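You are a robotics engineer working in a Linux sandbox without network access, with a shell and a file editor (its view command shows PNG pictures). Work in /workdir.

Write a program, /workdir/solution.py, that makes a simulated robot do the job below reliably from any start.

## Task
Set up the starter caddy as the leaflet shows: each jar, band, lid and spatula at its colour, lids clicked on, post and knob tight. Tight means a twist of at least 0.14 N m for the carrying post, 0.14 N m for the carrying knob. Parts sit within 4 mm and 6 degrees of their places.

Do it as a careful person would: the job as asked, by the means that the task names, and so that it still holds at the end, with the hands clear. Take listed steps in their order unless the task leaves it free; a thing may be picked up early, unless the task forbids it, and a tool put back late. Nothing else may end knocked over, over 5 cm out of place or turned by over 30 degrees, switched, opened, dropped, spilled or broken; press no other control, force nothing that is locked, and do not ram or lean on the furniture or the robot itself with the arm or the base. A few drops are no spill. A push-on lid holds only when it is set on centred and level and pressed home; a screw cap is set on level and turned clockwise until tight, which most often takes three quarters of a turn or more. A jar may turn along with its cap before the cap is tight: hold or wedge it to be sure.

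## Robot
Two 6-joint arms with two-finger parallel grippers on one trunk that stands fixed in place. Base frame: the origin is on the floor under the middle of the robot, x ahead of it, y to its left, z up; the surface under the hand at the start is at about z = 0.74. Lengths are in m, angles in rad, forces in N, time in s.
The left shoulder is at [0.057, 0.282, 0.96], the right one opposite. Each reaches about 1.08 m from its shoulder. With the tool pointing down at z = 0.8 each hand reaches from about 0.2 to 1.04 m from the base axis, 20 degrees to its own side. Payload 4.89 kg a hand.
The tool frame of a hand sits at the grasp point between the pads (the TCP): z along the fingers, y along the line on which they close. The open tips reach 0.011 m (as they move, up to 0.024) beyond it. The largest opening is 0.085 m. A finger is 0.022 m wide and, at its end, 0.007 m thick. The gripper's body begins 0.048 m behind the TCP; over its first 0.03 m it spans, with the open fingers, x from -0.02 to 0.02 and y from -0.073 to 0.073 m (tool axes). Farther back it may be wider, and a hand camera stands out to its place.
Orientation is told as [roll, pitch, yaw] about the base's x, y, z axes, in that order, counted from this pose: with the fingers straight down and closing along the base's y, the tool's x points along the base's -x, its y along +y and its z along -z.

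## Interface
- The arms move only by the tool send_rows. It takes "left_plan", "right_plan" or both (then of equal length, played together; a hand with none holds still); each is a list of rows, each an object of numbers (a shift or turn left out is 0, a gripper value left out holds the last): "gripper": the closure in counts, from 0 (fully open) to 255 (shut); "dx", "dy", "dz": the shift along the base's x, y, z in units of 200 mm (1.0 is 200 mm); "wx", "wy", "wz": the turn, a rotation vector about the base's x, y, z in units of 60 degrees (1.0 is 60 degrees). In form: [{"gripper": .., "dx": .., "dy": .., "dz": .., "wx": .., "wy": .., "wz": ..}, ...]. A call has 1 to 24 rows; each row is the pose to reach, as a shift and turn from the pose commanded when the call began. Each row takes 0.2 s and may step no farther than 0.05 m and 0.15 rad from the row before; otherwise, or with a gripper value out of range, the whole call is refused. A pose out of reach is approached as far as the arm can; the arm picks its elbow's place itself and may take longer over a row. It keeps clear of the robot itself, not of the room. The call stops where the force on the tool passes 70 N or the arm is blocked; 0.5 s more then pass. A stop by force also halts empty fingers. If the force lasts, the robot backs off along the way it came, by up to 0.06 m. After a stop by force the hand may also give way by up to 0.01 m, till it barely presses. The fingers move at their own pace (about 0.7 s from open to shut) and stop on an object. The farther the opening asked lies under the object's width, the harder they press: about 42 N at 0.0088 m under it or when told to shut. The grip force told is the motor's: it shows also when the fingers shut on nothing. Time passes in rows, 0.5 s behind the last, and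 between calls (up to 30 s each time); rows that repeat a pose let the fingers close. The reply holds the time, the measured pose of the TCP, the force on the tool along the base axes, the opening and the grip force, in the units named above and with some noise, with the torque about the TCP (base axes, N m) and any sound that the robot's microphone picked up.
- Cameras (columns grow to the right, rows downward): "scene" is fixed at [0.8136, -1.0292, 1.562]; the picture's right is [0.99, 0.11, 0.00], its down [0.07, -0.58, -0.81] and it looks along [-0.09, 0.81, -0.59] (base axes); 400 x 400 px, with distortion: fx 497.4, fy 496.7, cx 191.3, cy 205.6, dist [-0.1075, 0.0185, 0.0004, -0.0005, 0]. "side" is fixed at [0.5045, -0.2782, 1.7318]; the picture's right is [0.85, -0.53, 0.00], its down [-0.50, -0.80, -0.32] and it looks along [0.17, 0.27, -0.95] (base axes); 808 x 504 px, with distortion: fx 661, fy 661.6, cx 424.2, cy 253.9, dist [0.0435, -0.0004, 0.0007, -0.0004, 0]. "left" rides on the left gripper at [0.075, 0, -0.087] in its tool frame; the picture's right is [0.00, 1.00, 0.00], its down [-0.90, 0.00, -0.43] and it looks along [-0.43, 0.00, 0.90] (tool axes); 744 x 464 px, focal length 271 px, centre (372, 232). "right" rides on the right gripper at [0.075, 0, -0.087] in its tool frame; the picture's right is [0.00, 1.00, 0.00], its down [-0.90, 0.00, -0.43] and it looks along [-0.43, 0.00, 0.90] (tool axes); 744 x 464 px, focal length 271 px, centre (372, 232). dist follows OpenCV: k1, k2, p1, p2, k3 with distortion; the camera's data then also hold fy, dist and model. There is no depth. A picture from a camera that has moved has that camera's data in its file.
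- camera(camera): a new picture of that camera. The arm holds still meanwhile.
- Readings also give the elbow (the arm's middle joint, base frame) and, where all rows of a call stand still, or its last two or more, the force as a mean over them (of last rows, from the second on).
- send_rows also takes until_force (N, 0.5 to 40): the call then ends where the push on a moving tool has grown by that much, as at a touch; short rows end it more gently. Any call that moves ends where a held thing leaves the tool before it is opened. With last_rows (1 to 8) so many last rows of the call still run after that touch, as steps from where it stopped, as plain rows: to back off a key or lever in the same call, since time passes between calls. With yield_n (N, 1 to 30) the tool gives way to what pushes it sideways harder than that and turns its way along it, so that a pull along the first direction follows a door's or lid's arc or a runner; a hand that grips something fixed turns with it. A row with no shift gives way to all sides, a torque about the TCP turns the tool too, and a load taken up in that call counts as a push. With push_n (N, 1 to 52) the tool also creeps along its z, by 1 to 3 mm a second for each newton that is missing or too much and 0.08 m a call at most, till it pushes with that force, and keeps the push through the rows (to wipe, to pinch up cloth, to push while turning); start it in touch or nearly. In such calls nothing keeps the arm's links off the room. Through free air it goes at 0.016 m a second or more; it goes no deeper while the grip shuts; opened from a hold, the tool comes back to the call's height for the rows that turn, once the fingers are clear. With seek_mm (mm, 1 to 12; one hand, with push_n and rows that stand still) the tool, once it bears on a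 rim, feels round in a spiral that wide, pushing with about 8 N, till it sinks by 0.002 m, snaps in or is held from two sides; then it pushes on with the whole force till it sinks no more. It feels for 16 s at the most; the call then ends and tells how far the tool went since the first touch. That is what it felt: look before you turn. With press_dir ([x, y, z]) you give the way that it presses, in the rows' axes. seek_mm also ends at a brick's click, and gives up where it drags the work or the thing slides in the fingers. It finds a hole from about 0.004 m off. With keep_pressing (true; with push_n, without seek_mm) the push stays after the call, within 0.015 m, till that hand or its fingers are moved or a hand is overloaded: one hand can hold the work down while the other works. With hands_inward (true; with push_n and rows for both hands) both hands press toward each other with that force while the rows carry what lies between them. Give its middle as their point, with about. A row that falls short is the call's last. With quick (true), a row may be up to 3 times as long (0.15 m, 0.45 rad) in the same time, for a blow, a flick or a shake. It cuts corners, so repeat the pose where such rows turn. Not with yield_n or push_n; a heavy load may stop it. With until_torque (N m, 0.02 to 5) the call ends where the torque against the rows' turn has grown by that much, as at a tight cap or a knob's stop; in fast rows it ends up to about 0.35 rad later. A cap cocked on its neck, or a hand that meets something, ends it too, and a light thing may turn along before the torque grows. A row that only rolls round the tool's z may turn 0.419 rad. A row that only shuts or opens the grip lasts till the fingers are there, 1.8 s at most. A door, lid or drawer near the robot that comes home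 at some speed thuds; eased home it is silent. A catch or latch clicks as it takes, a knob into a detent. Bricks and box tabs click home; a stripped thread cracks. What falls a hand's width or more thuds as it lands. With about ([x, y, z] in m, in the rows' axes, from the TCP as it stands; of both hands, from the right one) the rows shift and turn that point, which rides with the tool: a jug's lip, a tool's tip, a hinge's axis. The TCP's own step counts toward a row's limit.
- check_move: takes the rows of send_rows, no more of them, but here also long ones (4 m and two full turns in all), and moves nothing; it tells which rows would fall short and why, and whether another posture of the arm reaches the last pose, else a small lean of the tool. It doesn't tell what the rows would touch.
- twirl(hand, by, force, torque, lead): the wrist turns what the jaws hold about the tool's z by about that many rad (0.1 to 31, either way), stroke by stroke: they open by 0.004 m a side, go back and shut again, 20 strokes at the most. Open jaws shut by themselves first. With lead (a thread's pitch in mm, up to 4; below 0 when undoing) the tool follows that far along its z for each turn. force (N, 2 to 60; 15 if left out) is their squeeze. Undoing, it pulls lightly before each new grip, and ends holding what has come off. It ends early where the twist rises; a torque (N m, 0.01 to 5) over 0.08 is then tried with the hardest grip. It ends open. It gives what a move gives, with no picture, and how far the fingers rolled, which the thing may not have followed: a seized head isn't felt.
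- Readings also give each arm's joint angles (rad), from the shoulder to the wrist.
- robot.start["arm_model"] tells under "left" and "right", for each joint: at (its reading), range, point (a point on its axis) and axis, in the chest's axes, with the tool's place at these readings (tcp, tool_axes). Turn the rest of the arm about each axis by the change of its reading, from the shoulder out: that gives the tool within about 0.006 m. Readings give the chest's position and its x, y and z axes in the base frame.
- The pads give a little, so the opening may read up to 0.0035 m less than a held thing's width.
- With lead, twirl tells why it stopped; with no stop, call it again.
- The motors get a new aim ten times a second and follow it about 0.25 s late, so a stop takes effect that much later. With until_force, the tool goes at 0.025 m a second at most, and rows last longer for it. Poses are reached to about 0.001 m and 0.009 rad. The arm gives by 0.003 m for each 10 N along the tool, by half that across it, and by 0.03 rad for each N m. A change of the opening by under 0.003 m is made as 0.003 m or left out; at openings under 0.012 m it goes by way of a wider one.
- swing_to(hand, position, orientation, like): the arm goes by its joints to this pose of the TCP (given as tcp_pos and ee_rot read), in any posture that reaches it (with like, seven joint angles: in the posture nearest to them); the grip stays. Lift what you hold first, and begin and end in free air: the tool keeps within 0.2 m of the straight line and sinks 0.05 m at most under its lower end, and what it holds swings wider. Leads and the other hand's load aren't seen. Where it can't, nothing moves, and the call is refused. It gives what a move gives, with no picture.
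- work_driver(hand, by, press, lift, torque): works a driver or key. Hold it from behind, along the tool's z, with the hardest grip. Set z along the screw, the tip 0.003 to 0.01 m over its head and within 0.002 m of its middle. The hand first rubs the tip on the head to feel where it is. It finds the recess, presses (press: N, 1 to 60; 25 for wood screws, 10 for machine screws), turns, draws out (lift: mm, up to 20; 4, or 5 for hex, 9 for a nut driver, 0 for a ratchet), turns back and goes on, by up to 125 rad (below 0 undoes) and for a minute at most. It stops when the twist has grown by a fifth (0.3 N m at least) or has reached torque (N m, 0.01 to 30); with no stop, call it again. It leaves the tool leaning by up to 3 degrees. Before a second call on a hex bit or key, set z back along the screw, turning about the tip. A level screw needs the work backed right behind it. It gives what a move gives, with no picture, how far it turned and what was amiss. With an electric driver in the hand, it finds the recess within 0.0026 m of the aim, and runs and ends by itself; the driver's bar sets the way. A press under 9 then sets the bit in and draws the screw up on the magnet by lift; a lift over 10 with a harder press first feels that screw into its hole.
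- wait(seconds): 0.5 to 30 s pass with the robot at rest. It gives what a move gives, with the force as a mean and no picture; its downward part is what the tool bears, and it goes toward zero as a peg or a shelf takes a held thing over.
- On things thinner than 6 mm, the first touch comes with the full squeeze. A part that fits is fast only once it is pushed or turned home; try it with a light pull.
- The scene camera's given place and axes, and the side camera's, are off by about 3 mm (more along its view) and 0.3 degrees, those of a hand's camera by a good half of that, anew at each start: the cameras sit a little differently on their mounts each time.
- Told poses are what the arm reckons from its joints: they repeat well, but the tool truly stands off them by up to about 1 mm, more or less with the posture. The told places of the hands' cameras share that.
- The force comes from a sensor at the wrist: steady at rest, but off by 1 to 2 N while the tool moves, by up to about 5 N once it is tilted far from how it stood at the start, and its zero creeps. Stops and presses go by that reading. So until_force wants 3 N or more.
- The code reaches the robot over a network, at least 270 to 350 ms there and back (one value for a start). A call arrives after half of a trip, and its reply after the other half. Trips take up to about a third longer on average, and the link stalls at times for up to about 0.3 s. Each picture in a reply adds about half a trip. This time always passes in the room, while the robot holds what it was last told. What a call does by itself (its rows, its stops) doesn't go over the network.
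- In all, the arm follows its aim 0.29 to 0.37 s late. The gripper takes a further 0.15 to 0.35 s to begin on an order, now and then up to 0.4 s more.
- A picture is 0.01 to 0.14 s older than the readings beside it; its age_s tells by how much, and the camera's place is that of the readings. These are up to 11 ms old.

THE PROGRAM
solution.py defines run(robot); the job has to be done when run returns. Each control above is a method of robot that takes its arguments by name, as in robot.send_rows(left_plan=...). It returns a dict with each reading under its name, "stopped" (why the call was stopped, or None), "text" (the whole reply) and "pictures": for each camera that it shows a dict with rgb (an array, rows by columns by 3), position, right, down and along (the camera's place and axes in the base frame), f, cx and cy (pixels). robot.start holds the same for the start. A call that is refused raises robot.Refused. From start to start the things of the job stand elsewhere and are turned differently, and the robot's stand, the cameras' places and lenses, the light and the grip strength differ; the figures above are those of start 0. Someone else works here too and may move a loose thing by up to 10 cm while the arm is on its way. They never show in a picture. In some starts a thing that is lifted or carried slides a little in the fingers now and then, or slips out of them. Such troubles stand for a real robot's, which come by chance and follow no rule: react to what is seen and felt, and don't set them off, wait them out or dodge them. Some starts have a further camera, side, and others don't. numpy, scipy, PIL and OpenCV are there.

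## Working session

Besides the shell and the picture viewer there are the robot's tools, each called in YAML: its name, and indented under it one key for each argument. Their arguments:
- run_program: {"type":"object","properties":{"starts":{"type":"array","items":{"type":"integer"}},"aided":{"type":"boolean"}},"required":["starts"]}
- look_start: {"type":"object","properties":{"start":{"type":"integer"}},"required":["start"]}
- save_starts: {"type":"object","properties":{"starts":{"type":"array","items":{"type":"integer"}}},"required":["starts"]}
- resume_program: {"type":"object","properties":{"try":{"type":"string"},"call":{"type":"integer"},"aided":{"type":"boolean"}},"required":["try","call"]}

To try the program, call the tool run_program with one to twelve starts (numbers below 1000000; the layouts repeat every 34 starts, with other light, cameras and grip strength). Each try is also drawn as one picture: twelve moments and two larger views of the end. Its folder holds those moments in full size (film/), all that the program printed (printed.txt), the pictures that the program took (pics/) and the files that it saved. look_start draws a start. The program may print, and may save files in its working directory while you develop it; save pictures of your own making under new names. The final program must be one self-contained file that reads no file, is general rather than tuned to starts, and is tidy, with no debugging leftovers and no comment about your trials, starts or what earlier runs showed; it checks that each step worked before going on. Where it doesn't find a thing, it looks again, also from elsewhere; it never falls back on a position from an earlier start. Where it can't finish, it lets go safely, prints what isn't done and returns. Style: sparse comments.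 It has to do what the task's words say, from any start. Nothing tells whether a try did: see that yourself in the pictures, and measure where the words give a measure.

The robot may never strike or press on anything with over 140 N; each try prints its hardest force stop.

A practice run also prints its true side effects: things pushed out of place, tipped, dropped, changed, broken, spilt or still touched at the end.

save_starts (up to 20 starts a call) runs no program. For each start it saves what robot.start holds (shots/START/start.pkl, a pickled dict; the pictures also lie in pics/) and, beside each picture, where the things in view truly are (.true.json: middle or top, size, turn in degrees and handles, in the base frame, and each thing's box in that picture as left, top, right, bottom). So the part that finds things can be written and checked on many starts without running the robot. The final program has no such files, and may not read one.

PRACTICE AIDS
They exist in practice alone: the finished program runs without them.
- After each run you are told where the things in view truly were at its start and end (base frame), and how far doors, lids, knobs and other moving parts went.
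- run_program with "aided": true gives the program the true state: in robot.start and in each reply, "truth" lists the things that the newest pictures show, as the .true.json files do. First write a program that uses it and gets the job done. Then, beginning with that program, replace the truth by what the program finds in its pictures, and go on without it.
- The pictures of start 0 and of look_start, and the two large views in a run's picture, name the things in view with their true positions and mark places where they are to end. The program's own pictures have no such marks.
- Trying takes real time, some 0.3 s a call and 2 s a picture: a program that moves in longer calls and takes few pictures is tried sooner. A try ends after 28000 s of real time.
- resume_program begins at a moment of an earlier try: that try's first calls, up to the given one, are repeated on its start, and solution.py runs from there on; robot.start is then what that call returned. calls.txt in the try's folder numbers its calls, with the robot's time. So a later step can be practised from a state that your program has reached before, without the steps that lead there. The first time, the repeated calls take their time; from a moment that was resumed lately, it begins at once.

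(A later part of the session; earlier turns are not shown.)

View /tmp/a.png

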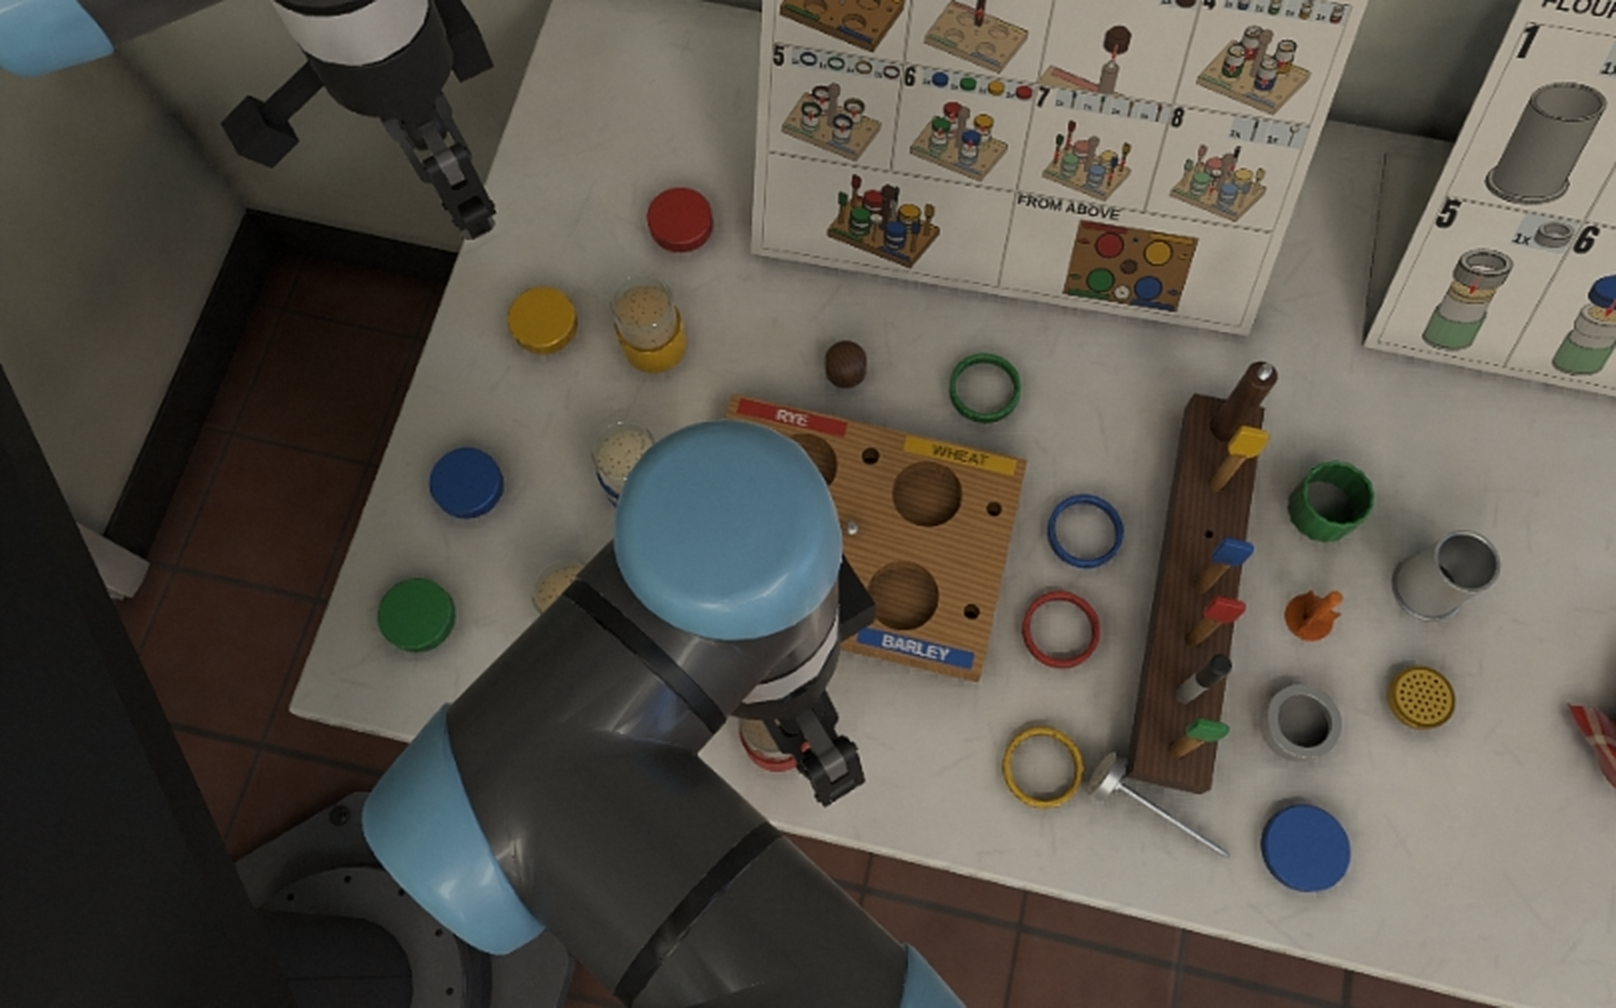

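View /tmp/b.png

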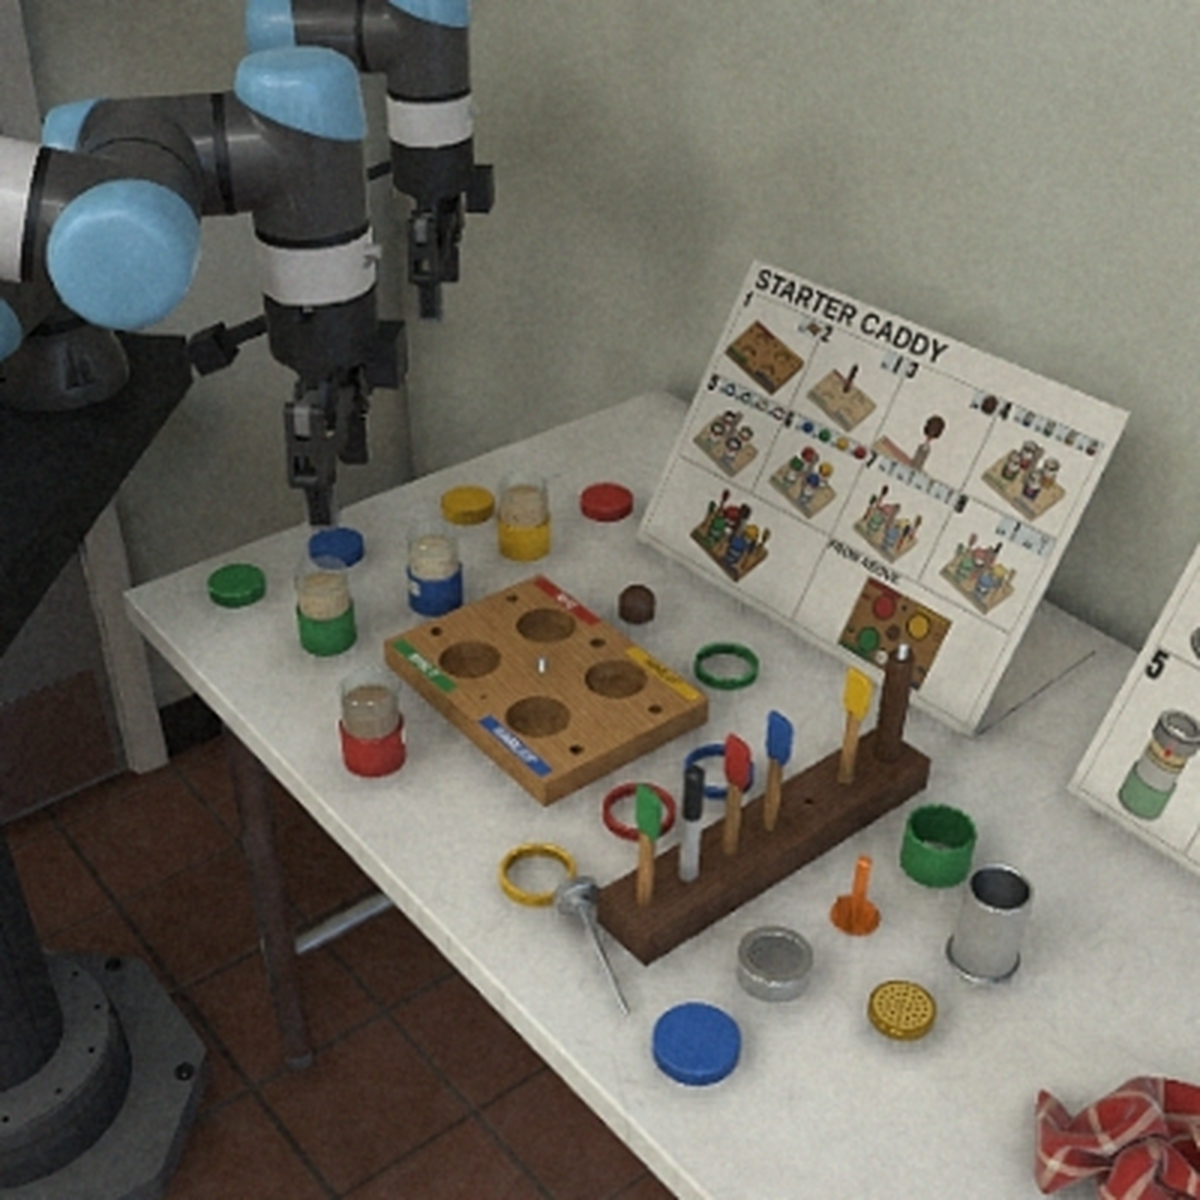

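```bash
cd /workdir; mkdir -p dev; cat > dev/mont.py <<'EOF'
import sys
from PIL import Image, ImageDraw
def mont(files,out,cols,scale=1.0,labels=None):
    ims=[Image.open(f).convert('RGB') if isinstance(f,str) else f for f in files]
    ims=[im.resize((int(im.width*scale),int(im.height*scale)),Image.LANCZOS) if scale!=1 else im for im in ims]
    w=max(i.width for i in ims);h=max(i.height for i in ims)
    rows=(len(ims)+cols-1)//cols
    M=Image.new('RGB',(w*cols,h*rows))
    d=ImageDraw.Draw(M)
    for k,im in enumerate(ims):
        M.paste(im,((k%cols)*w,(k//cols)*h))
        lab=labels[k] if labels else (files[k][-40:] if isinstance(files[k],str) else str(k))
        d.text(((k%cols)*w+3,(k//cols)*h+3),lab,fill=(255,255,0))
    M.save(out)
if __name__=='__main__':
    mont(sys.argv[4:],sys.argv[1],int(sys.argv[2]),float(sys.argv[3]))
EOF
python3 dev/mont.py /tmp/a.png 2 1 shots/{1,2,3,4,5,6}/pics/000_side.png
python3 dev/mont.py /tmp/b.png 4 1 shots/{1,2,3,4,5,6,7,8,9,10,11,12}/pics/000_scene.png
python3 -c "
import json,glob,pickle
for i in range(34):
    T={}
    for f in glob.glob(f'shots/{i}/pics/*.true.json'):
        for th in json.load(open(f))['things']: T[(th['name'],tuple(th['centre']))]=th
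    s=pickle.load(open(f'shots/{i}/start.pkl','rb'))
    g=lambda n:[(t['centre'],t['yaw'],t['tilt']) for t in T.values() if t['name']==n]
    print(i,len(T),'base',g('caddy base'),'therm',g('long thermometer'),'pen',g('marker pen'),s['chest position'], s['left_tcp_pos'], s['right_tcp_pos'])
"
```

```text
0 16 base [([0.672, -0.012, 0.76], -46.0, 0)] therm [([0.753, -0.312, 0.75], -154.0, 81)] pen [([0.811, -0.249, 0.81], -45.0, 0)] [-0.0, 0.0001, 0.9602] [0.5376, 0.2741, 0.9931] [0.5442, -0.136, 1.0228]
1 16 base [([0.703, 0.097, 0.76], -44.0, 0)] therm [([0.764, -0.209, 0.75], -126.0, 81)] pen [([0.846, -0.144, 0.81], -45.0, 0)] [0.0001, 0.0, 0.96] [0.6851, 0.3823, 1.0253] [0.5911, -0.1568, 1.0151]
2 16 base [([0.677, 0.013, 0.76], -41.0, 0)] therm [([0.872, -0.189, 0.801], -41.0, 3)] pen [([0.791, -0.284, 0.81], -41.0, 0)] [-0.0001, -0.0001, 0.96] [0.5009, 0.3301, 1.0337] [0.6076, -0.2276, 1.0621]
3 16 base [([0.661, 0.011, 0.76], -45.0, 0)] therm [([1.035, -0.125, 0.75], 111.0, 81)] pen [([0.811, -0.249, 0.81], -45.0, 0)] [0.0001, 0.0, 0.96] [0.6921, 0.3615, 0.9856] [0.6387, -0.1751, 0.991]
4 16 base [([0.661, 0.011, 0.76], -45.0, 0)] therm [([0.8, 0.075, 0.75], 14.0, 81)] pen [([0.842, -0.224, 0.81], -48.0, 0)] [-0.0001, 0.0001, 0.9601] [0.6296, 0.3093, 1.0579] [0.5276, -0.1888, 1.0936]
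5 16 base [([0.696, 0.046, 0.76], -45.0, 0)] therm [([1.037, -0.007, 0.75], -87.0, 81)] pen [([0.798, -0.252, 0.81], -47.0, 0)] [-0.0001, 0.0, 0.9601] [0.6245, 0.4524, 1.0385] [0.6218, -0.1632, 1.0755]
6 16 base [([0.76, 0.037, 0.76], -88.0, 0)] therm [([0.825, -0.247, 0.801], -90.0, 3)] pen [([0.7, -0.249, 0.81], -90.0, 0)] [-0.0001, -0.0002, 0.96] [0.5454, 0.3031, 0.9871] [0.667, -0.2748, 0.9964]
7 16 base [([0.521, 0.078, 0.76], -141.0, 0)] therm [([0.695, -0.197, 0.75], -120.0, 81)] pen [([0.793, -0.111, 0.81], -43.0, 0)] [-0.0002, 0.0001, 0.96] [0.5859, 0.4156, 0.9874] [0.5534, -0.0898, 1.0945]
8 16 base [([0.611, -0.041, 0.76], -135.0, 0)] therm [([1.028, -0.04, 0.75], 47.0, 81)] pen [([0.802, -0.254, 0.81], -42.0, 0)] [-0.0002, 0.0, 0.96] [0.6969, 0.3841, 1.0641] [0.6125, -0.291, 1.0508]
9 16 base [([0.66, -0.001, 0.76], -39.0, 0)] therm [([0.913, -0.109, 0.801], -46.0, 3)] pen [([0.825, -0.198, 0.81], -46.0, 0)] [0.0002, -0.0001, 0.9601] [0.6376, 0.3517, 1.0396] [0.5876, -0.1499, 1.0215]
10 16 base [([0.586, -0.002, 0.76], -121.0, 0)] therm [([0.899, -0.098, 0.801], -47.0, 3)] pen [([0.809, -0.185, 0.81], -47.0, 0)] [-0.0001, 0.0002, 0.96] [0.6122, 0.3589, 1.0269] [0.5515, -0.1024, 1.0936]
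11 16 base [([0.773, 0.042, 0.76], -85.0, 0)] therm [([0.938, -0.029, 0.75], 164.0, 81)] pen [([0.621, -0.264, 0.81], -88.0, 0)] [0.0001, 0.0, 0.9599] [0.5161, 0.2184, 1.0199] [0.6004, -0.2326, 1.0311]
12 16 base [([0.708, 0.031, 0.76], -160.0, 0)] therm [([0.814, -0.264, 0.801], -91.0, 3)] pen [([0.688, -0.263, 0.81], -91.0, 0)] [0.0, -0.0, 0.9599] [0.5882, 0.2917, 1.0717] [0.6603, -0.2653, 0.9937]
13 16 base [([0.661, 0.011, 0.76], -45.0, 0)] therm [([0.931, -0.097, 0.801], -46.0, 3)] pen [([0.842, -0.186, 0.81], -46.0, 0)] [-0.0, -0.0, 0.9601] [0.5145, 0.306, 1.0519] [0.5804, -0.2286, 1.0325]
14 16 base [([0.661, 0.152, 0.76], -45.0, 0)] therm [([0.616, -0.016, 0.75], -141.0, 81)] pen [([0.818, -0.103, 0.81], -46.0, 0)] [-0.0001, 0.0, 0.9599] [0.5831, 0.4167, 1.0665] [0.5582, -0.049, 1.0738]
15 16 base [([0.602, -0.018, 0.76], -47.0, 0)] therm [([1.038, -0.035, 0.75], -7.0, 81)] pen [([0.772, -0.307, 0.81], -41.0, 0)] [-0.0002, -0.0, 0.9599] [0.5456, 0.2723, 1.0771] [0.6664, -0.2853, 1.0326]
16 16 base [([0.644, 0.014, 0.76], -38.0, 0)] therm [([0.808, -0.265, 0.75], -64.0, 81)] pen [([0.848, -0.192, 0.81], -49.0, 0)] [0.0001, -0.0001, 0.96] [0.6157, 0.3722, 1.0642] [0.5433, -0.1379, 1.0534]
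17 16 base [([0.646, 0.11, 0.76], 40.0, 0)] therm [([0.837, 0.199, 0.75], 151.0, 81)] pen [([0.838, -0.078, 0.81], -47.0, 0)] [-0.0001, -0.0003, 0.9602] [0.5058, 0.4699, 1.0744] [0.5538, -0.0846, 1.0868]
18 16 base [([0.614, -0.046, 0.76], -42.0, 0)] therm [([1.005, -0.154, 0.75], 33.0, 81)] pen [([0.76, -0.314, 0.81], -43.0, 0)] [0.0, -0.0001, 0.9599] [0.5916, 0.2336, 1.0786] [0.571, -0.2343, 0.9892]
19 16 base [([0.634, -0.024, 0.76], -41.0, 0)] therm [([0.993, -0.089, 0.75], 83.0, 81)] pen [([0.771, -0.309, 0.81], -45.0, 0)] [0.0, -0.0001, 0.96] [0.5949, 0.3012, 1.0175] [0.5402, -0.1501, 1.0794]
20 16 base [([0.658, 0.093, 0.76], -45.0, 0)] therm [([0.89, -0.106, 0.801], -48.0, 3)] pen [([0.798, -0.191, 0.81], -48.0, 0)] [0.0001, 0.0003, 0.96] [0.6205, 0.3904, 1.084] [0.6147, -0.0894, 1.0484]
21 16 base [([0.697, 0.046, 0.76], -45.0, 0)] therm [([0.907, -0.13, 0.801], -43.0, 3)] pen [([0.823, -0.223, 0.81], -43.0, 0)] [0.0001, 0.0001, 0.96] [0.4918, 0.2688, 1.0922] [0.6553, -0.1913, 0.9853]
22 16 base [([0.698, -0.03, 0.76], 46.0, 0)] therm [([0.543, -0.147, 0.75], -85.0, 81)] pen [([0.773, -0.289, 0.81], -48.0, 0)] [-0.0, -0.0, 0.9601] [0.6891, 0.2445, 1.0022] [0.5756, -0.28, 1.0768]
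23 16 base [([0.62, -0.032, 0.76], -46.0, 0)] therm [([0.874, -0.19, 0.801], -44.0, 3)] pen [([0.788, -0.281, 0.81], -44.0, 0)] [0.0002, 0.0001, 0.9601] [0.6935, 0.3873, 1.0128] [0.5303, -0.183, 1.0492]
24 16 base [([0.626, 0.117, 0.76], -45.0, 0)] therm [([0.56, -0.012, 0.75], 11.0, 81)] pen [([0.764, -0.146, 0.81], -42.0, 0)] [-0.0001, -0.0, 0.9601] [0.608, 0.4741, 1.0812] [0.6417, -0.0754, 0.996]
25 16 base [([0.619, -0.023, 0.76], -137.0, 0)] therm [([0.996, -0.043, 0.75], 55.0, 81)] pen [([0.767, -0.219, 0.81], -50.0, 0)] [-0.0001, -0.0002, 0.9601] [0.5512, 0.2221, 1.0635] [0.5219, -0.2026, 1.0934]
26 16 base [([0.696, 0.046, 0.76], -45.0, 0)] therm [([0.724, -0.272, 0.75], -150.0, 81)] pen [([0.852, -0.228, 0.81], -45.0, 0)] [0.0001, -0.0001, 0.9599] [0.5783, 0.3029, 1.0135] [0.6951, -0.2581, 0.9919]
27 16 base [([0.626, 0.117, 0.76], -45.0, 0)] therm [([1.014, 0.088, 0.75], -122.0, 81)] pen [([0.77, -0.151, 0.81], -47.0, 0)] [-0.0, -0.0, 0.96] [0.5585, 0.4831, 1.0388] [0.5529, -0.0927, 1.0762]
28 16 base [([0.626, 0.046, 0.76], -45.0, 0)] therm [([0.827, 0.064, 0.755], -106.0, 87)] pen [([0.736, -0.229, 0.81], -44.0, 0)] [-0.0, 0.0002, 0.9598] [0.6581, 0.4503, 1.0895] [0.5515, -0.1029, 1.0076]
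29 16 base [([0.762, -0.038, 0.76], 14.0, 0)] therm [([0.818, -0.334, 0.801], -92.0, 3)] pen [([0.693, -0.333, 0.81], -92.0, 0)] [0.0, -0.0001, 0.96] [0.6696, 0.2018, 1.0076] [0.6838, -0.3724, 1.0447]
30 16 base [([0.674, 0.009, 0.76], -42.0, 0)] therm [([0.851, -0.187, 0.801], -47.0, 3)] pen [([0.761, -0.274, 0.81], -47.0, 0)] [-0.0, 0.0, 0.9601] [0.5762, 0.2364, 1.0658] [0.556, -0.2403, 1.0903]
31 16 base [([0.661, 0.011, 0.76], -45.0, 0)] therm [([0.707, -0.307, 0.75], 46.0, 81)] pen [([0.825, -0.251, 0.81], -43.0, 0)] [0.0, -0.0001, 0.9598] [0.7091, 0.373, 1.0227] [0.6245, -0.2147, 1.0047]
32 16 base [([0.775, 0.04, 0.76], -90.0, 0)] therm [([0.721, -0.193, 0.75], -90.0, 81)] pen [([0.71, -0.264, 0.81], -88.0, 0)] [0.0, -0.0002, 0.96] [0.56, 0.2482, 0.9971] [0.5892, -0.1816, 1.0445]
33 16 base [([0.638, -0.032, 0.76], -51.0, 0)] therm [([0.998, -0.004, 0.75], -126.0, 81)] pen [([0.776, -0.285, 0.81], -45.0, 0)] [0.0, 0.0002, 0.9598] [0.5428, 0.2699, 1.085] [0.6773, -0.2651, 1.029]
```

View /tmp/a.png

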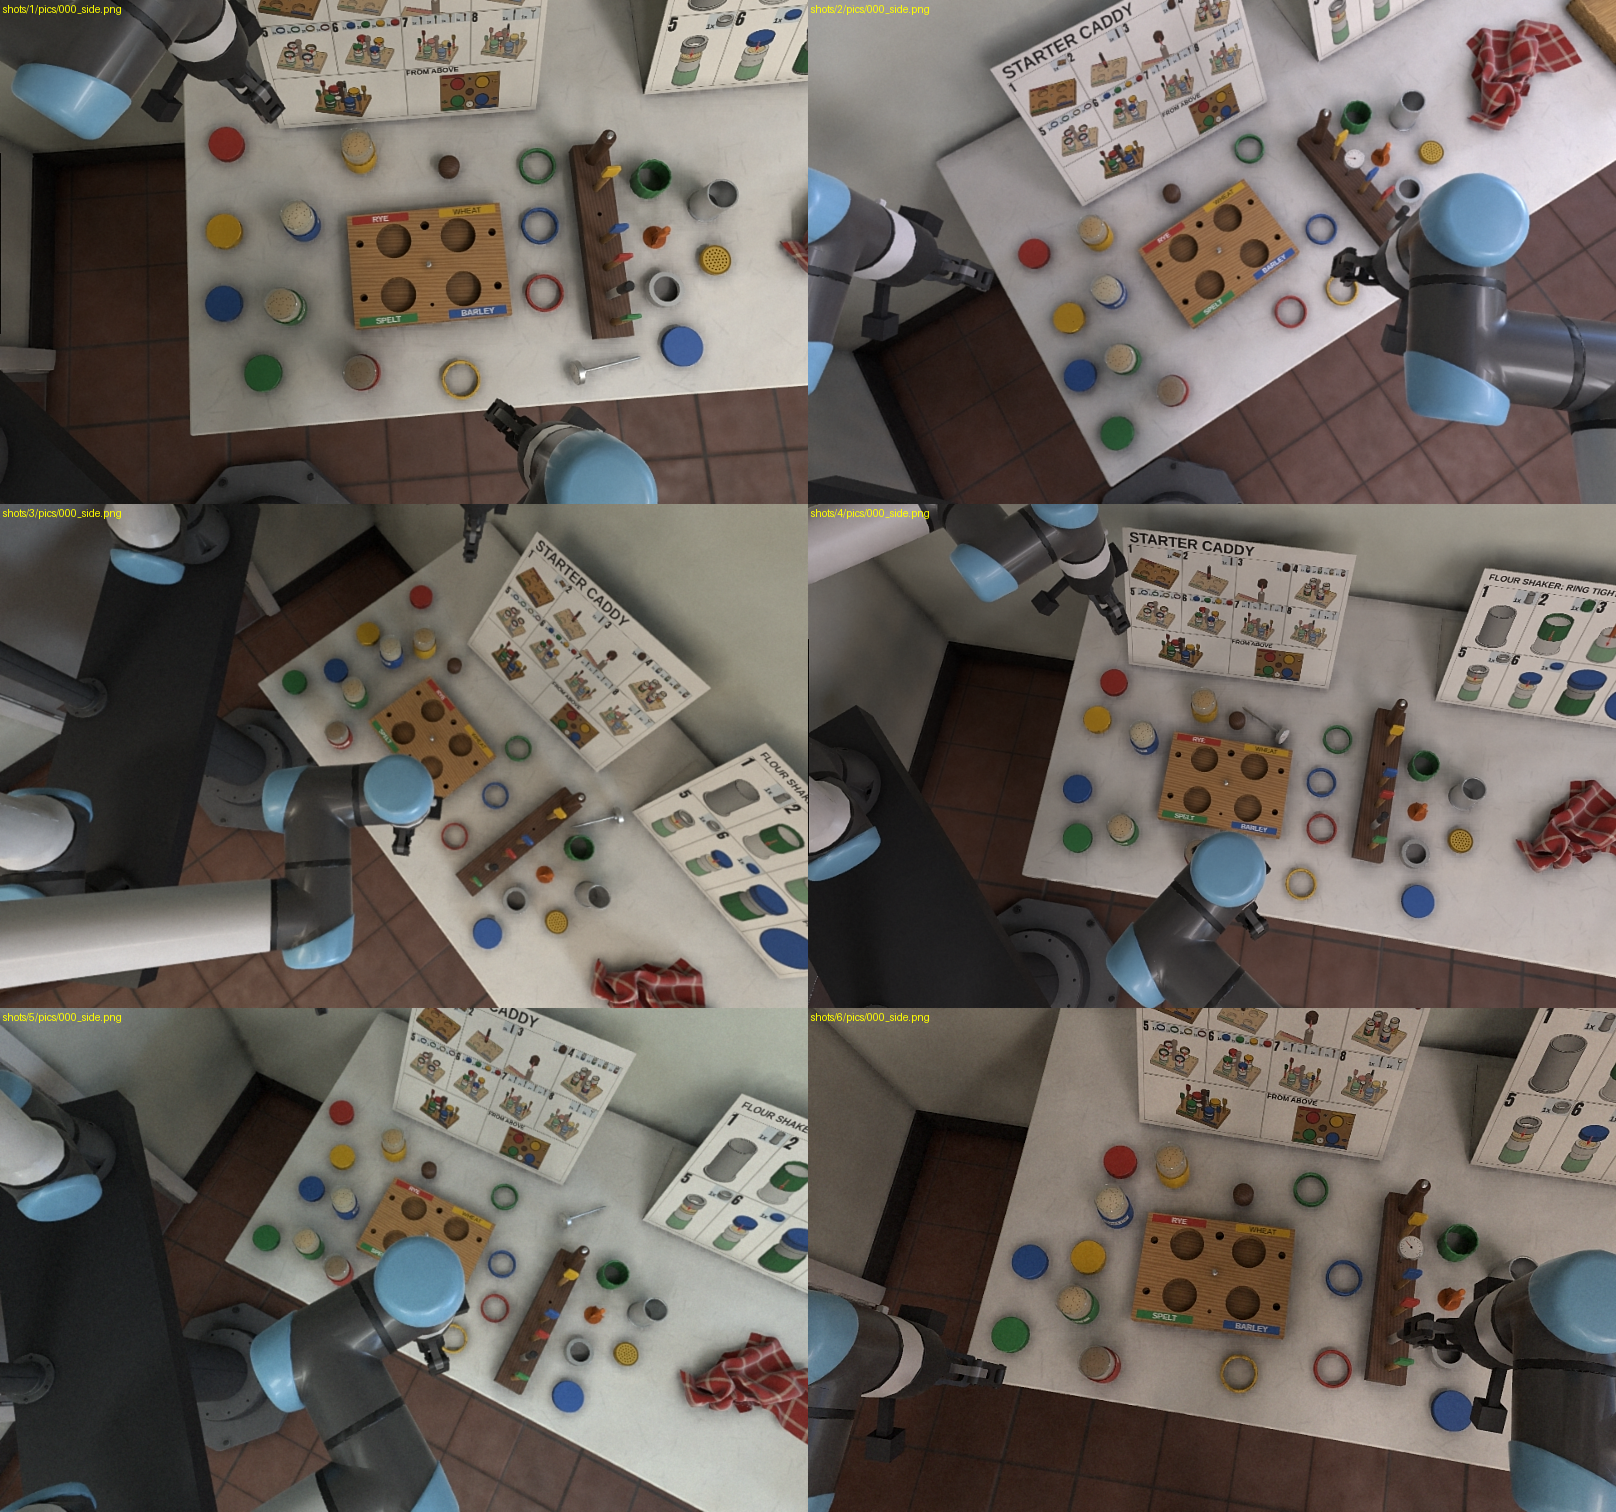

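View /tmp/b.png

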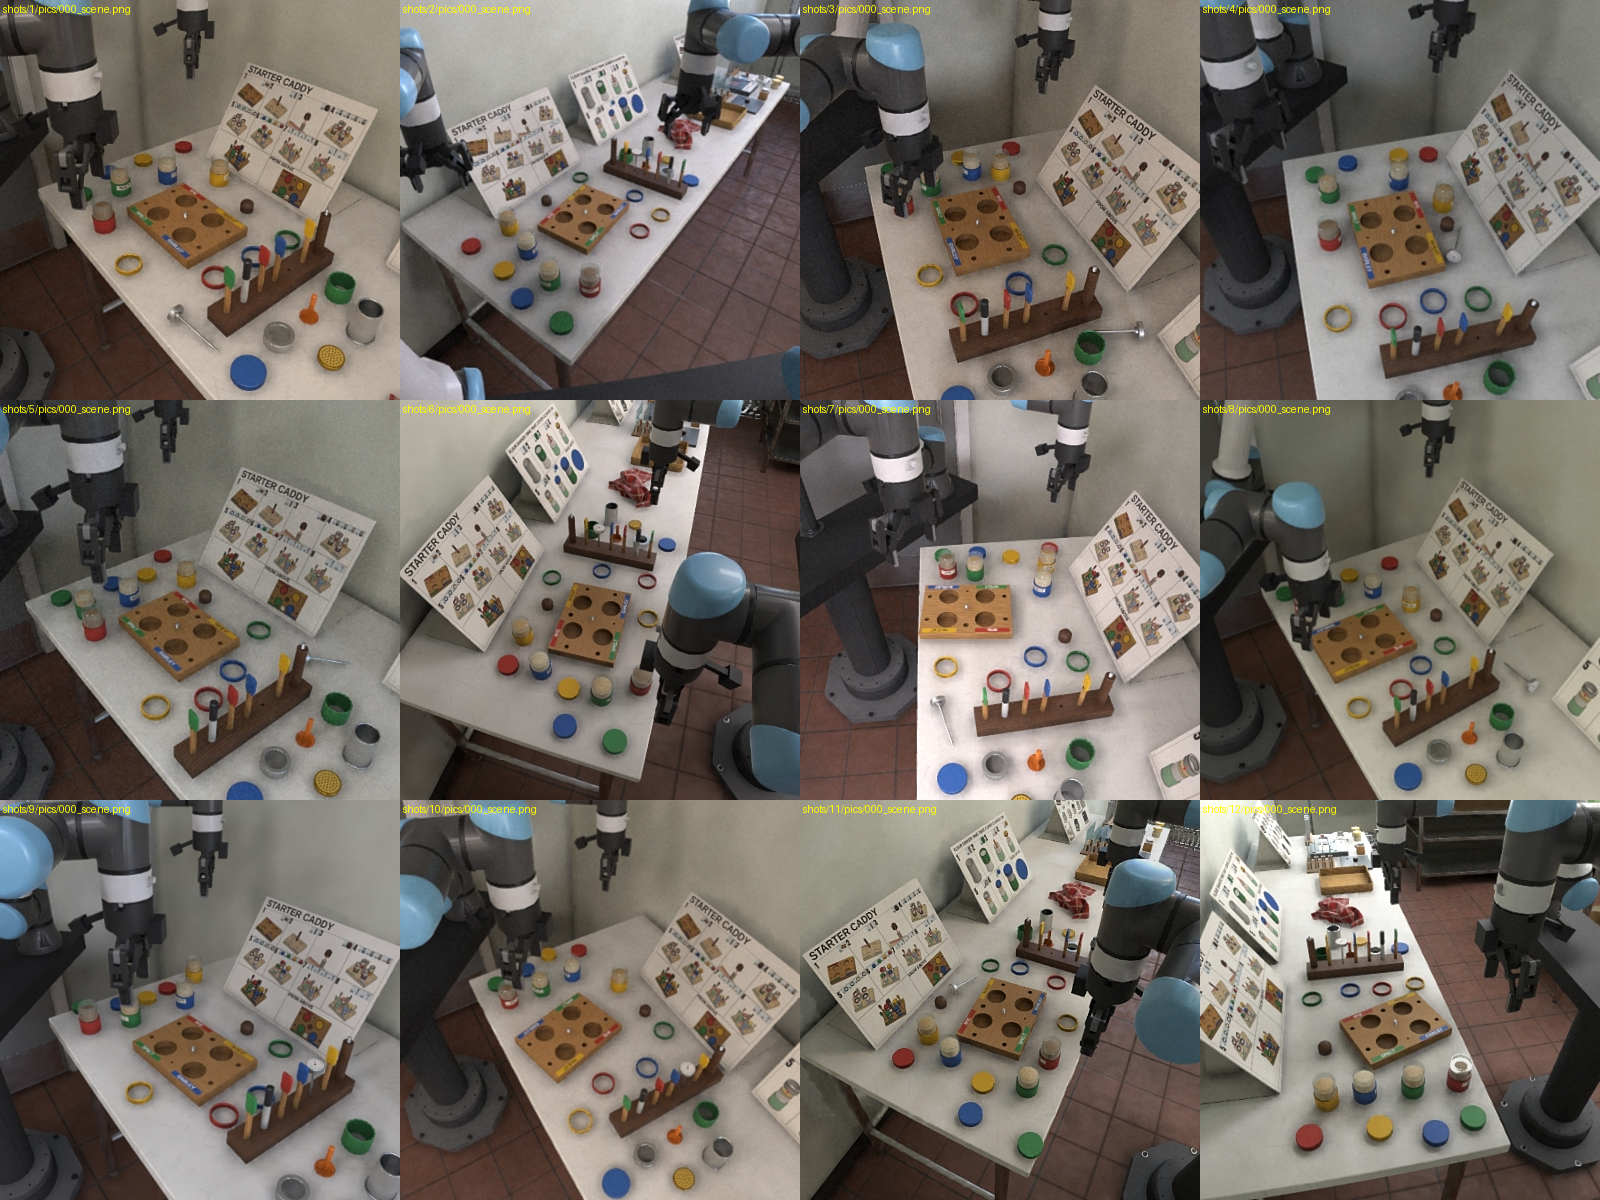

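```bash
cd /workdir; cat > dev/lib0.py <<'EOF'
import math, time, pickle
import numpy as np
from scipy.spatial.transform import Rotation as Rot
R0=np.diag([-1.,1.,-1.])
def rot_of(rpy): return Rot.from_euler('xyz',rpy).as_matrix()@R0
def rpy_of(R): return Rot.from_matrix(R@R0.T).as_euler('xyz')
def Rz(a): return Rot.from_euler('z',a).as_matrix()
def Ry(a): return Rot.from_euler('y',a).as_matrix()
def Rx(a): return Rot.from_euler('x',a).as_matrix()
def down(yaw,pitch=0.): return Rz(yaw)@Ry(pitch)@R0
D=math.radians
class Arm:
    def __init__(s,robot,name):
        s.robot=robot; s.n=name; s.r=robot.start
        s.p,s.R=s.meas()
    def meas(s): return np.array(s.r[s.n+'_tcp_pos']),rot_of(s.r[s.n+'_ee_rot'])
    def rows(s,rows,**kw):
        s.r=s.robot.send_rows(**{s.n+'_plan':rows},**kw)
        return s.r
    def move(s,p=None,R=None,grip=None,step=0.045,hold=0,**kw):
        p=s.p if p is None else np.array(p,float); R=s.R if R is None else R
        while True:
            d=p-s.p; w=Rot.from_matrix(R@s.R.T).as_rotvec()
            n=max(1,math.ceil(np.linalg.norm(d)/step),math.ceil(np.linalg.norm(w)/0.14))
            m=min(n,24-hold)
            rows=[]
            for k in list(range(1,m+1))+[m]*hold:
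                a=d*k/n/0.2; b=w*k/n/D(60)
                row=dict(dx=a[0],dy=a[1],dz=a[2],wx=b[0],wy=b[1],wz=b[2])
                if grip is not None: row['gripper']=grip
                rows.append({k:float(v) for k,v in row.items()})
            r=s.rows(rows,**kw)
            if r['stopped']:
                print('stopped',r['stopped']); s.p,s.R=s.meas(); return r
            s.p=s.p+d*m/n; s.R=Rot.from_rotvec(w*m/n).as_matrix()@s.R
            if m==n: return r
EOF
cat dev/lib0.py > solution.py; cat >> solution.py <<'EOF'
def run(robot):
    L=Arm(robot,'left'); Rr=Arm(robot,'right')
    print([t['name'] for t in robot.start.get('truth',[])])
    r=L.move([0.45,0.45,1.1]); print(r['text']); print(r.keys(), r['pictures'].keys())
    T=lambda a,b,z: np.array([0.661+0.7071*(a+b),0.011+0.7071*(b-a),z])
    # leaflet
    for a,b,z,pit in [(0.0,0.1,1.0,-30),(-0.08,0.2,0.99,-30),(0.1,0.2,0.99,-30),(-0.08,0.14,0.89,-30),(0.1,0.14,0.89,-30)]:
        r=Rr.move(T(a,b,z),down(D(45),D(pit)))
        r=robot.camera(camera='right')
    print(r['text'])
    Rr.move(T(0.0,0,0.98))
    Rr.move(T(0.0,0.02,0.95),down(D(45),D(25))); robot.camera(camera='right')
    Rr.move(T(0.0,0.02,0.85),down(D(45),D(0))); robot.camera(camera='right')
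    Rr.move(T(0.0,0.02,0.95),down(D(45),D(0)))
    Rr.move(T(0.22,0.0,0.93),down(D(-45),D(-20))); robot.camera(camera='right')
    Rr.move(T(0.24,0.1,0.91),down(D(-45),D(-20))); robot.camera(camera='right')
    Rr.move(T(0.2,-0.15,0.92),down(D(-45),D(0)))
    Rr.move(T(0.2,-0.17,0.82),down(D(-45),D(0))); robot.camera(camera='right')
    Rr.move(T(0.2,-0.15,0.98),down(D(-45),D(0)))
    L.move(T(-0.24,0.12,1.0),down(D(0),D(0)))
    L.move(T(-0.24,0.12,0.86),down(D(0),D(-10))); robot.camera(camera='left')
    L.move(T(-0.24,0.12,1.0),down(D(0),D(0)))
    robot.camera(camera='side')
EOF
```

```text
(no output)
```

run_program:
  starts: [0]
  aided: true

```text
start 0: the program ran to its end; ended at 46 s after 30 calls; force stops 0; side effects: none; picture: runs/003_start0/film.png
truly, at the start (base frame, m): caddy base middle [0.672, -0.012, 0.76], turned -46.0 degrees; rye starter jar middle [0.543, -0.114, 0.779], turned 125.0 degrees; level band middle [0.769, -0.159, 0.746], turned -51.0 degrees; jar spatula middle [0.841, -0.22, 0.812], turned -45.0 degrees; wheat starter jar middle [0.623, 0.219, 0.779], turned 149.0 degrees; level band middle [0.697, -0.237, 0.746], turned 91.0 degrees; jar spatula middle [0.93, -0.131, 0.812], turned -45.0 degrees; spelt starter jar middle [0.464, 0.045, 0.779], turned -107.0 degrees; level band middle [0.832, 0.04, 0.746], turned -18.0 degrees; jar spatula middle [0.781, -0.279, 0.812], turned -45.0 degrees; barley starter jar middle [0.552, 0.117, 0.779], turned -71.0 degrees; level band middle [0.83, -0.104, 0.746], turned -123.0 degrees; jar spatula middle [0.87, -0.19, 0.812], turned -45.0 degrees; long thermometer middle [0.753, -0.312, 0.75], turned -154.0 degrees; marker pen middle [0.811, -0.249, 0.81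], turned -45.0 degrees; jar lid middle [0.698, 0.306, 0.748], turned 99.0 degrees
truly, at the end (base frame, m): caddy base middle [0.672, -0.012, 0.76], turned -46.0 degrees; rye starter jar middle [0.543, -0.114, 0.779], turned 125.0 degrees; level band middle [0.769, -0.159, 0.746], turned -51.0 degrees; jar spatula middle [0.841, -0.22, 0.812], turned -45.0 degrees; wheat starter jar middle [0.639, 0.277, 0.779], turned 153.0 degrees; level band middle [0.697, -0.237, 0.746], turned 91.0 degrees; jar spatula middle [0.93, -0.131, 0.812], turned -45.0 degrees; spelt starter jar middle [0.464, 0.045, 0.779], turned -107.0 degrees; level band middle [0.832, 0.04, 0.746], turned -18.0 degrees; jar spatula middle [0.781, -0.279, 0.812], turned -45.0 degrees; barley starter jar middle [0.552, 0.117, 0.779], turned -71.0 degrees; level band middle [0.83, -0.104, 0.746], turned -123.0 degrees; jar spatula middle [0.87, -0.19, 0.812], turned -45.0 degrees; long thermometer middle [0.753, -0.312, 0.75], turned -154.0 degrees; marker pen middle [0.811, -0.249, 0.81], turned -45.0 degrees; jar lid middle [0.698, 0.306, 0.748], turned 99.0 degrees
['caddy base', 'rye starter jar', 'level band', 'jar spatula', 'wheat starter jar', 'level band', 'jar spatula', 'spelt starter jar', 'level band', 'jar spatula', 'barley starter jar', 'level band', 'jar spatula', 'long thermometer', 'marker pen', 'jar lid']
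time: 1.9
left_tcp_pos: [0.4498, 0.4492, 1.0998]
left_ee_rot: [-0.003, -0.003, 0.002]
left_wrist_force: [0.1, -0.5, -0.5]
left_wrist_torque: [0.07, 0.01, -0.01]
left_gripper_width: 0.0853
left_gripper_force: 0.0
left_joint angles: [-0.428, -0.297, 0.0, 1.93, 1.635, 1.567, -0.426]
left_elbow: [-0.05, 0.362, 1.366]
right_tcp_pos: [0.5442, -0.1359, 1.0228]
right_ee_rot: [0.0, 0.0, 0.0]
right_wrist_force: [0.3, 0.0, 0.0]
right_wrist_torque: [0.0, 0.05, 0.0]
right_gripper_width: 0.0853
right_gripper_force: 0.0
right_joint angles: [0.29, 0.166, 0.0, 1.702, 1.868, 1.571, 0.29]
right_elbow: [0.1251, -0.393, 1.379]
left joints allow a turn about the tool's z of: [2.618, -3.491]
chest position: [-0.0, 0.0001, 0.9602]
chest axes: [[1.0, 0.0001, 0.0], [-0.0001, 1.0, 0.0], [0.0, 0.0, 1.0]]
dict_keys(['stopped', 'text', 'time', 'left_tcp_pos', 'left_ee_rot', 'left_wrist_force', 'left_wrist_torque', 'left_gripper_width', 'left_gripper_force', 'left_joint angles', 'left_elbow', 'right_tcp_pos', 'right_ee_rot', 'right_wrist_force', 'right_wrist_torque', 'right_gripper_width', 'right_gripper_force', 'right_joint angles', 'right_elbow', "left joints allow a turn about the tool's z of", 'chest position', 'chest axes', 'truth', 'pictures']) dict_keys([])
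taken
```

```bash
cd /workdir; ls -R runs/003_start0 | head -80; cat runs/003_start0/calls.txt | cut -c1-200 | head -40
```

```text
runs/003_start0:
calls.txt
film
film.png
pics
printed.txt
solution.py

runs/003_start0/film:
00_0s.png
01_7s.png
02_7s.png
03_13s.png
04_22s.png
05_22s.png
06_30s.png
07_30s.png
08_35s.png
09_41s.png
10_41s.png
11_46s.png

runs/003_start0/pics:
000_left.json
000_left.png
000_right.json
000_right.png
000_scene.json
000_scene.png
000_side.json
000_side.png
003_right.json
003_right.png
006_right.json
006_right.png
008_right.json
008_right.png
011_right.json
011_right.png
013_right.json
013_right.png
017_right.json
017_right.png
019_right.json
019_right.png
023_right.json
023_right.png
025_right.json
025_right.png
029_right.json
029_right.png
034_left.json
034_left.png
036_side.json
036_side.png
1 1.9 s send_rows
2 4.3 s send_rows
3 4.7 s camera
4 7.4 s send_rows
5 7.8 s camera
6 10.7 s send_rows
7 11.1 s camera
8 13.3 s send_rows
9 13.6 s camera
10 15.6 s send_rows
11 16.0 s camera
12 18.2 s send_rows
13 21.6 s send_rows
14 21.9 s camera
15 24.1 s send_rows
16 24.4 s camera
17 26.4 s send_rows
18 29.8 s send_rows
19 30.1 s camera
20 32.0 s send_rows
21 32.4 s camera
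22 34.8 s send_rows
23 36.4 s send_rows
24 36.8 s camera
25 38.8 s send_rows
26 41.0 s send_rows
27 42.9 s send_rows
28 43.2 s camera
29 45.2 s send_rows
30 45.6 s camera
```

View /workdir/runs/003_start0/film.png

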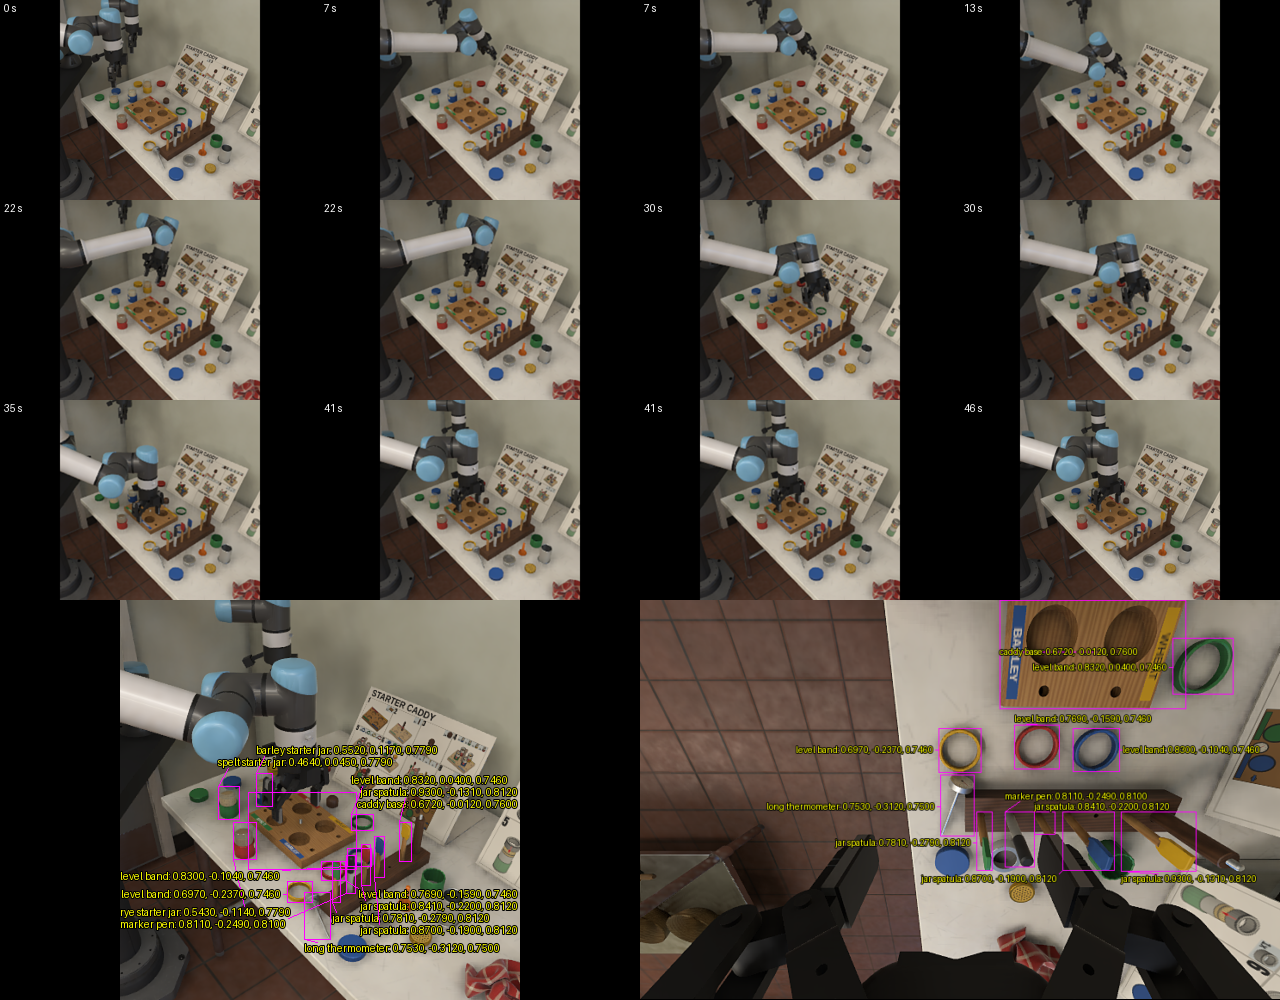

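```bash
cd /workdir; python3 -c "
from PIL import Image
import sys
sys.path.insert(0,'dev')
from mont import mont
P='runs/003_start0/pics/'
ims=[Image.open(P+f'{k}_right.png').rotate(180).crop((130,100,620,464)) for k in ['006','008','011','013']]
mont(ims,'/tmp/a.png',2,2.0)
mont([P+f for f in ['017_right.png','019_right.png','023_right.png','025_right.png','029_right.png','034_left.png']],'/tmp/b.png',2,1.3)
"
```

```text
(no output)
```

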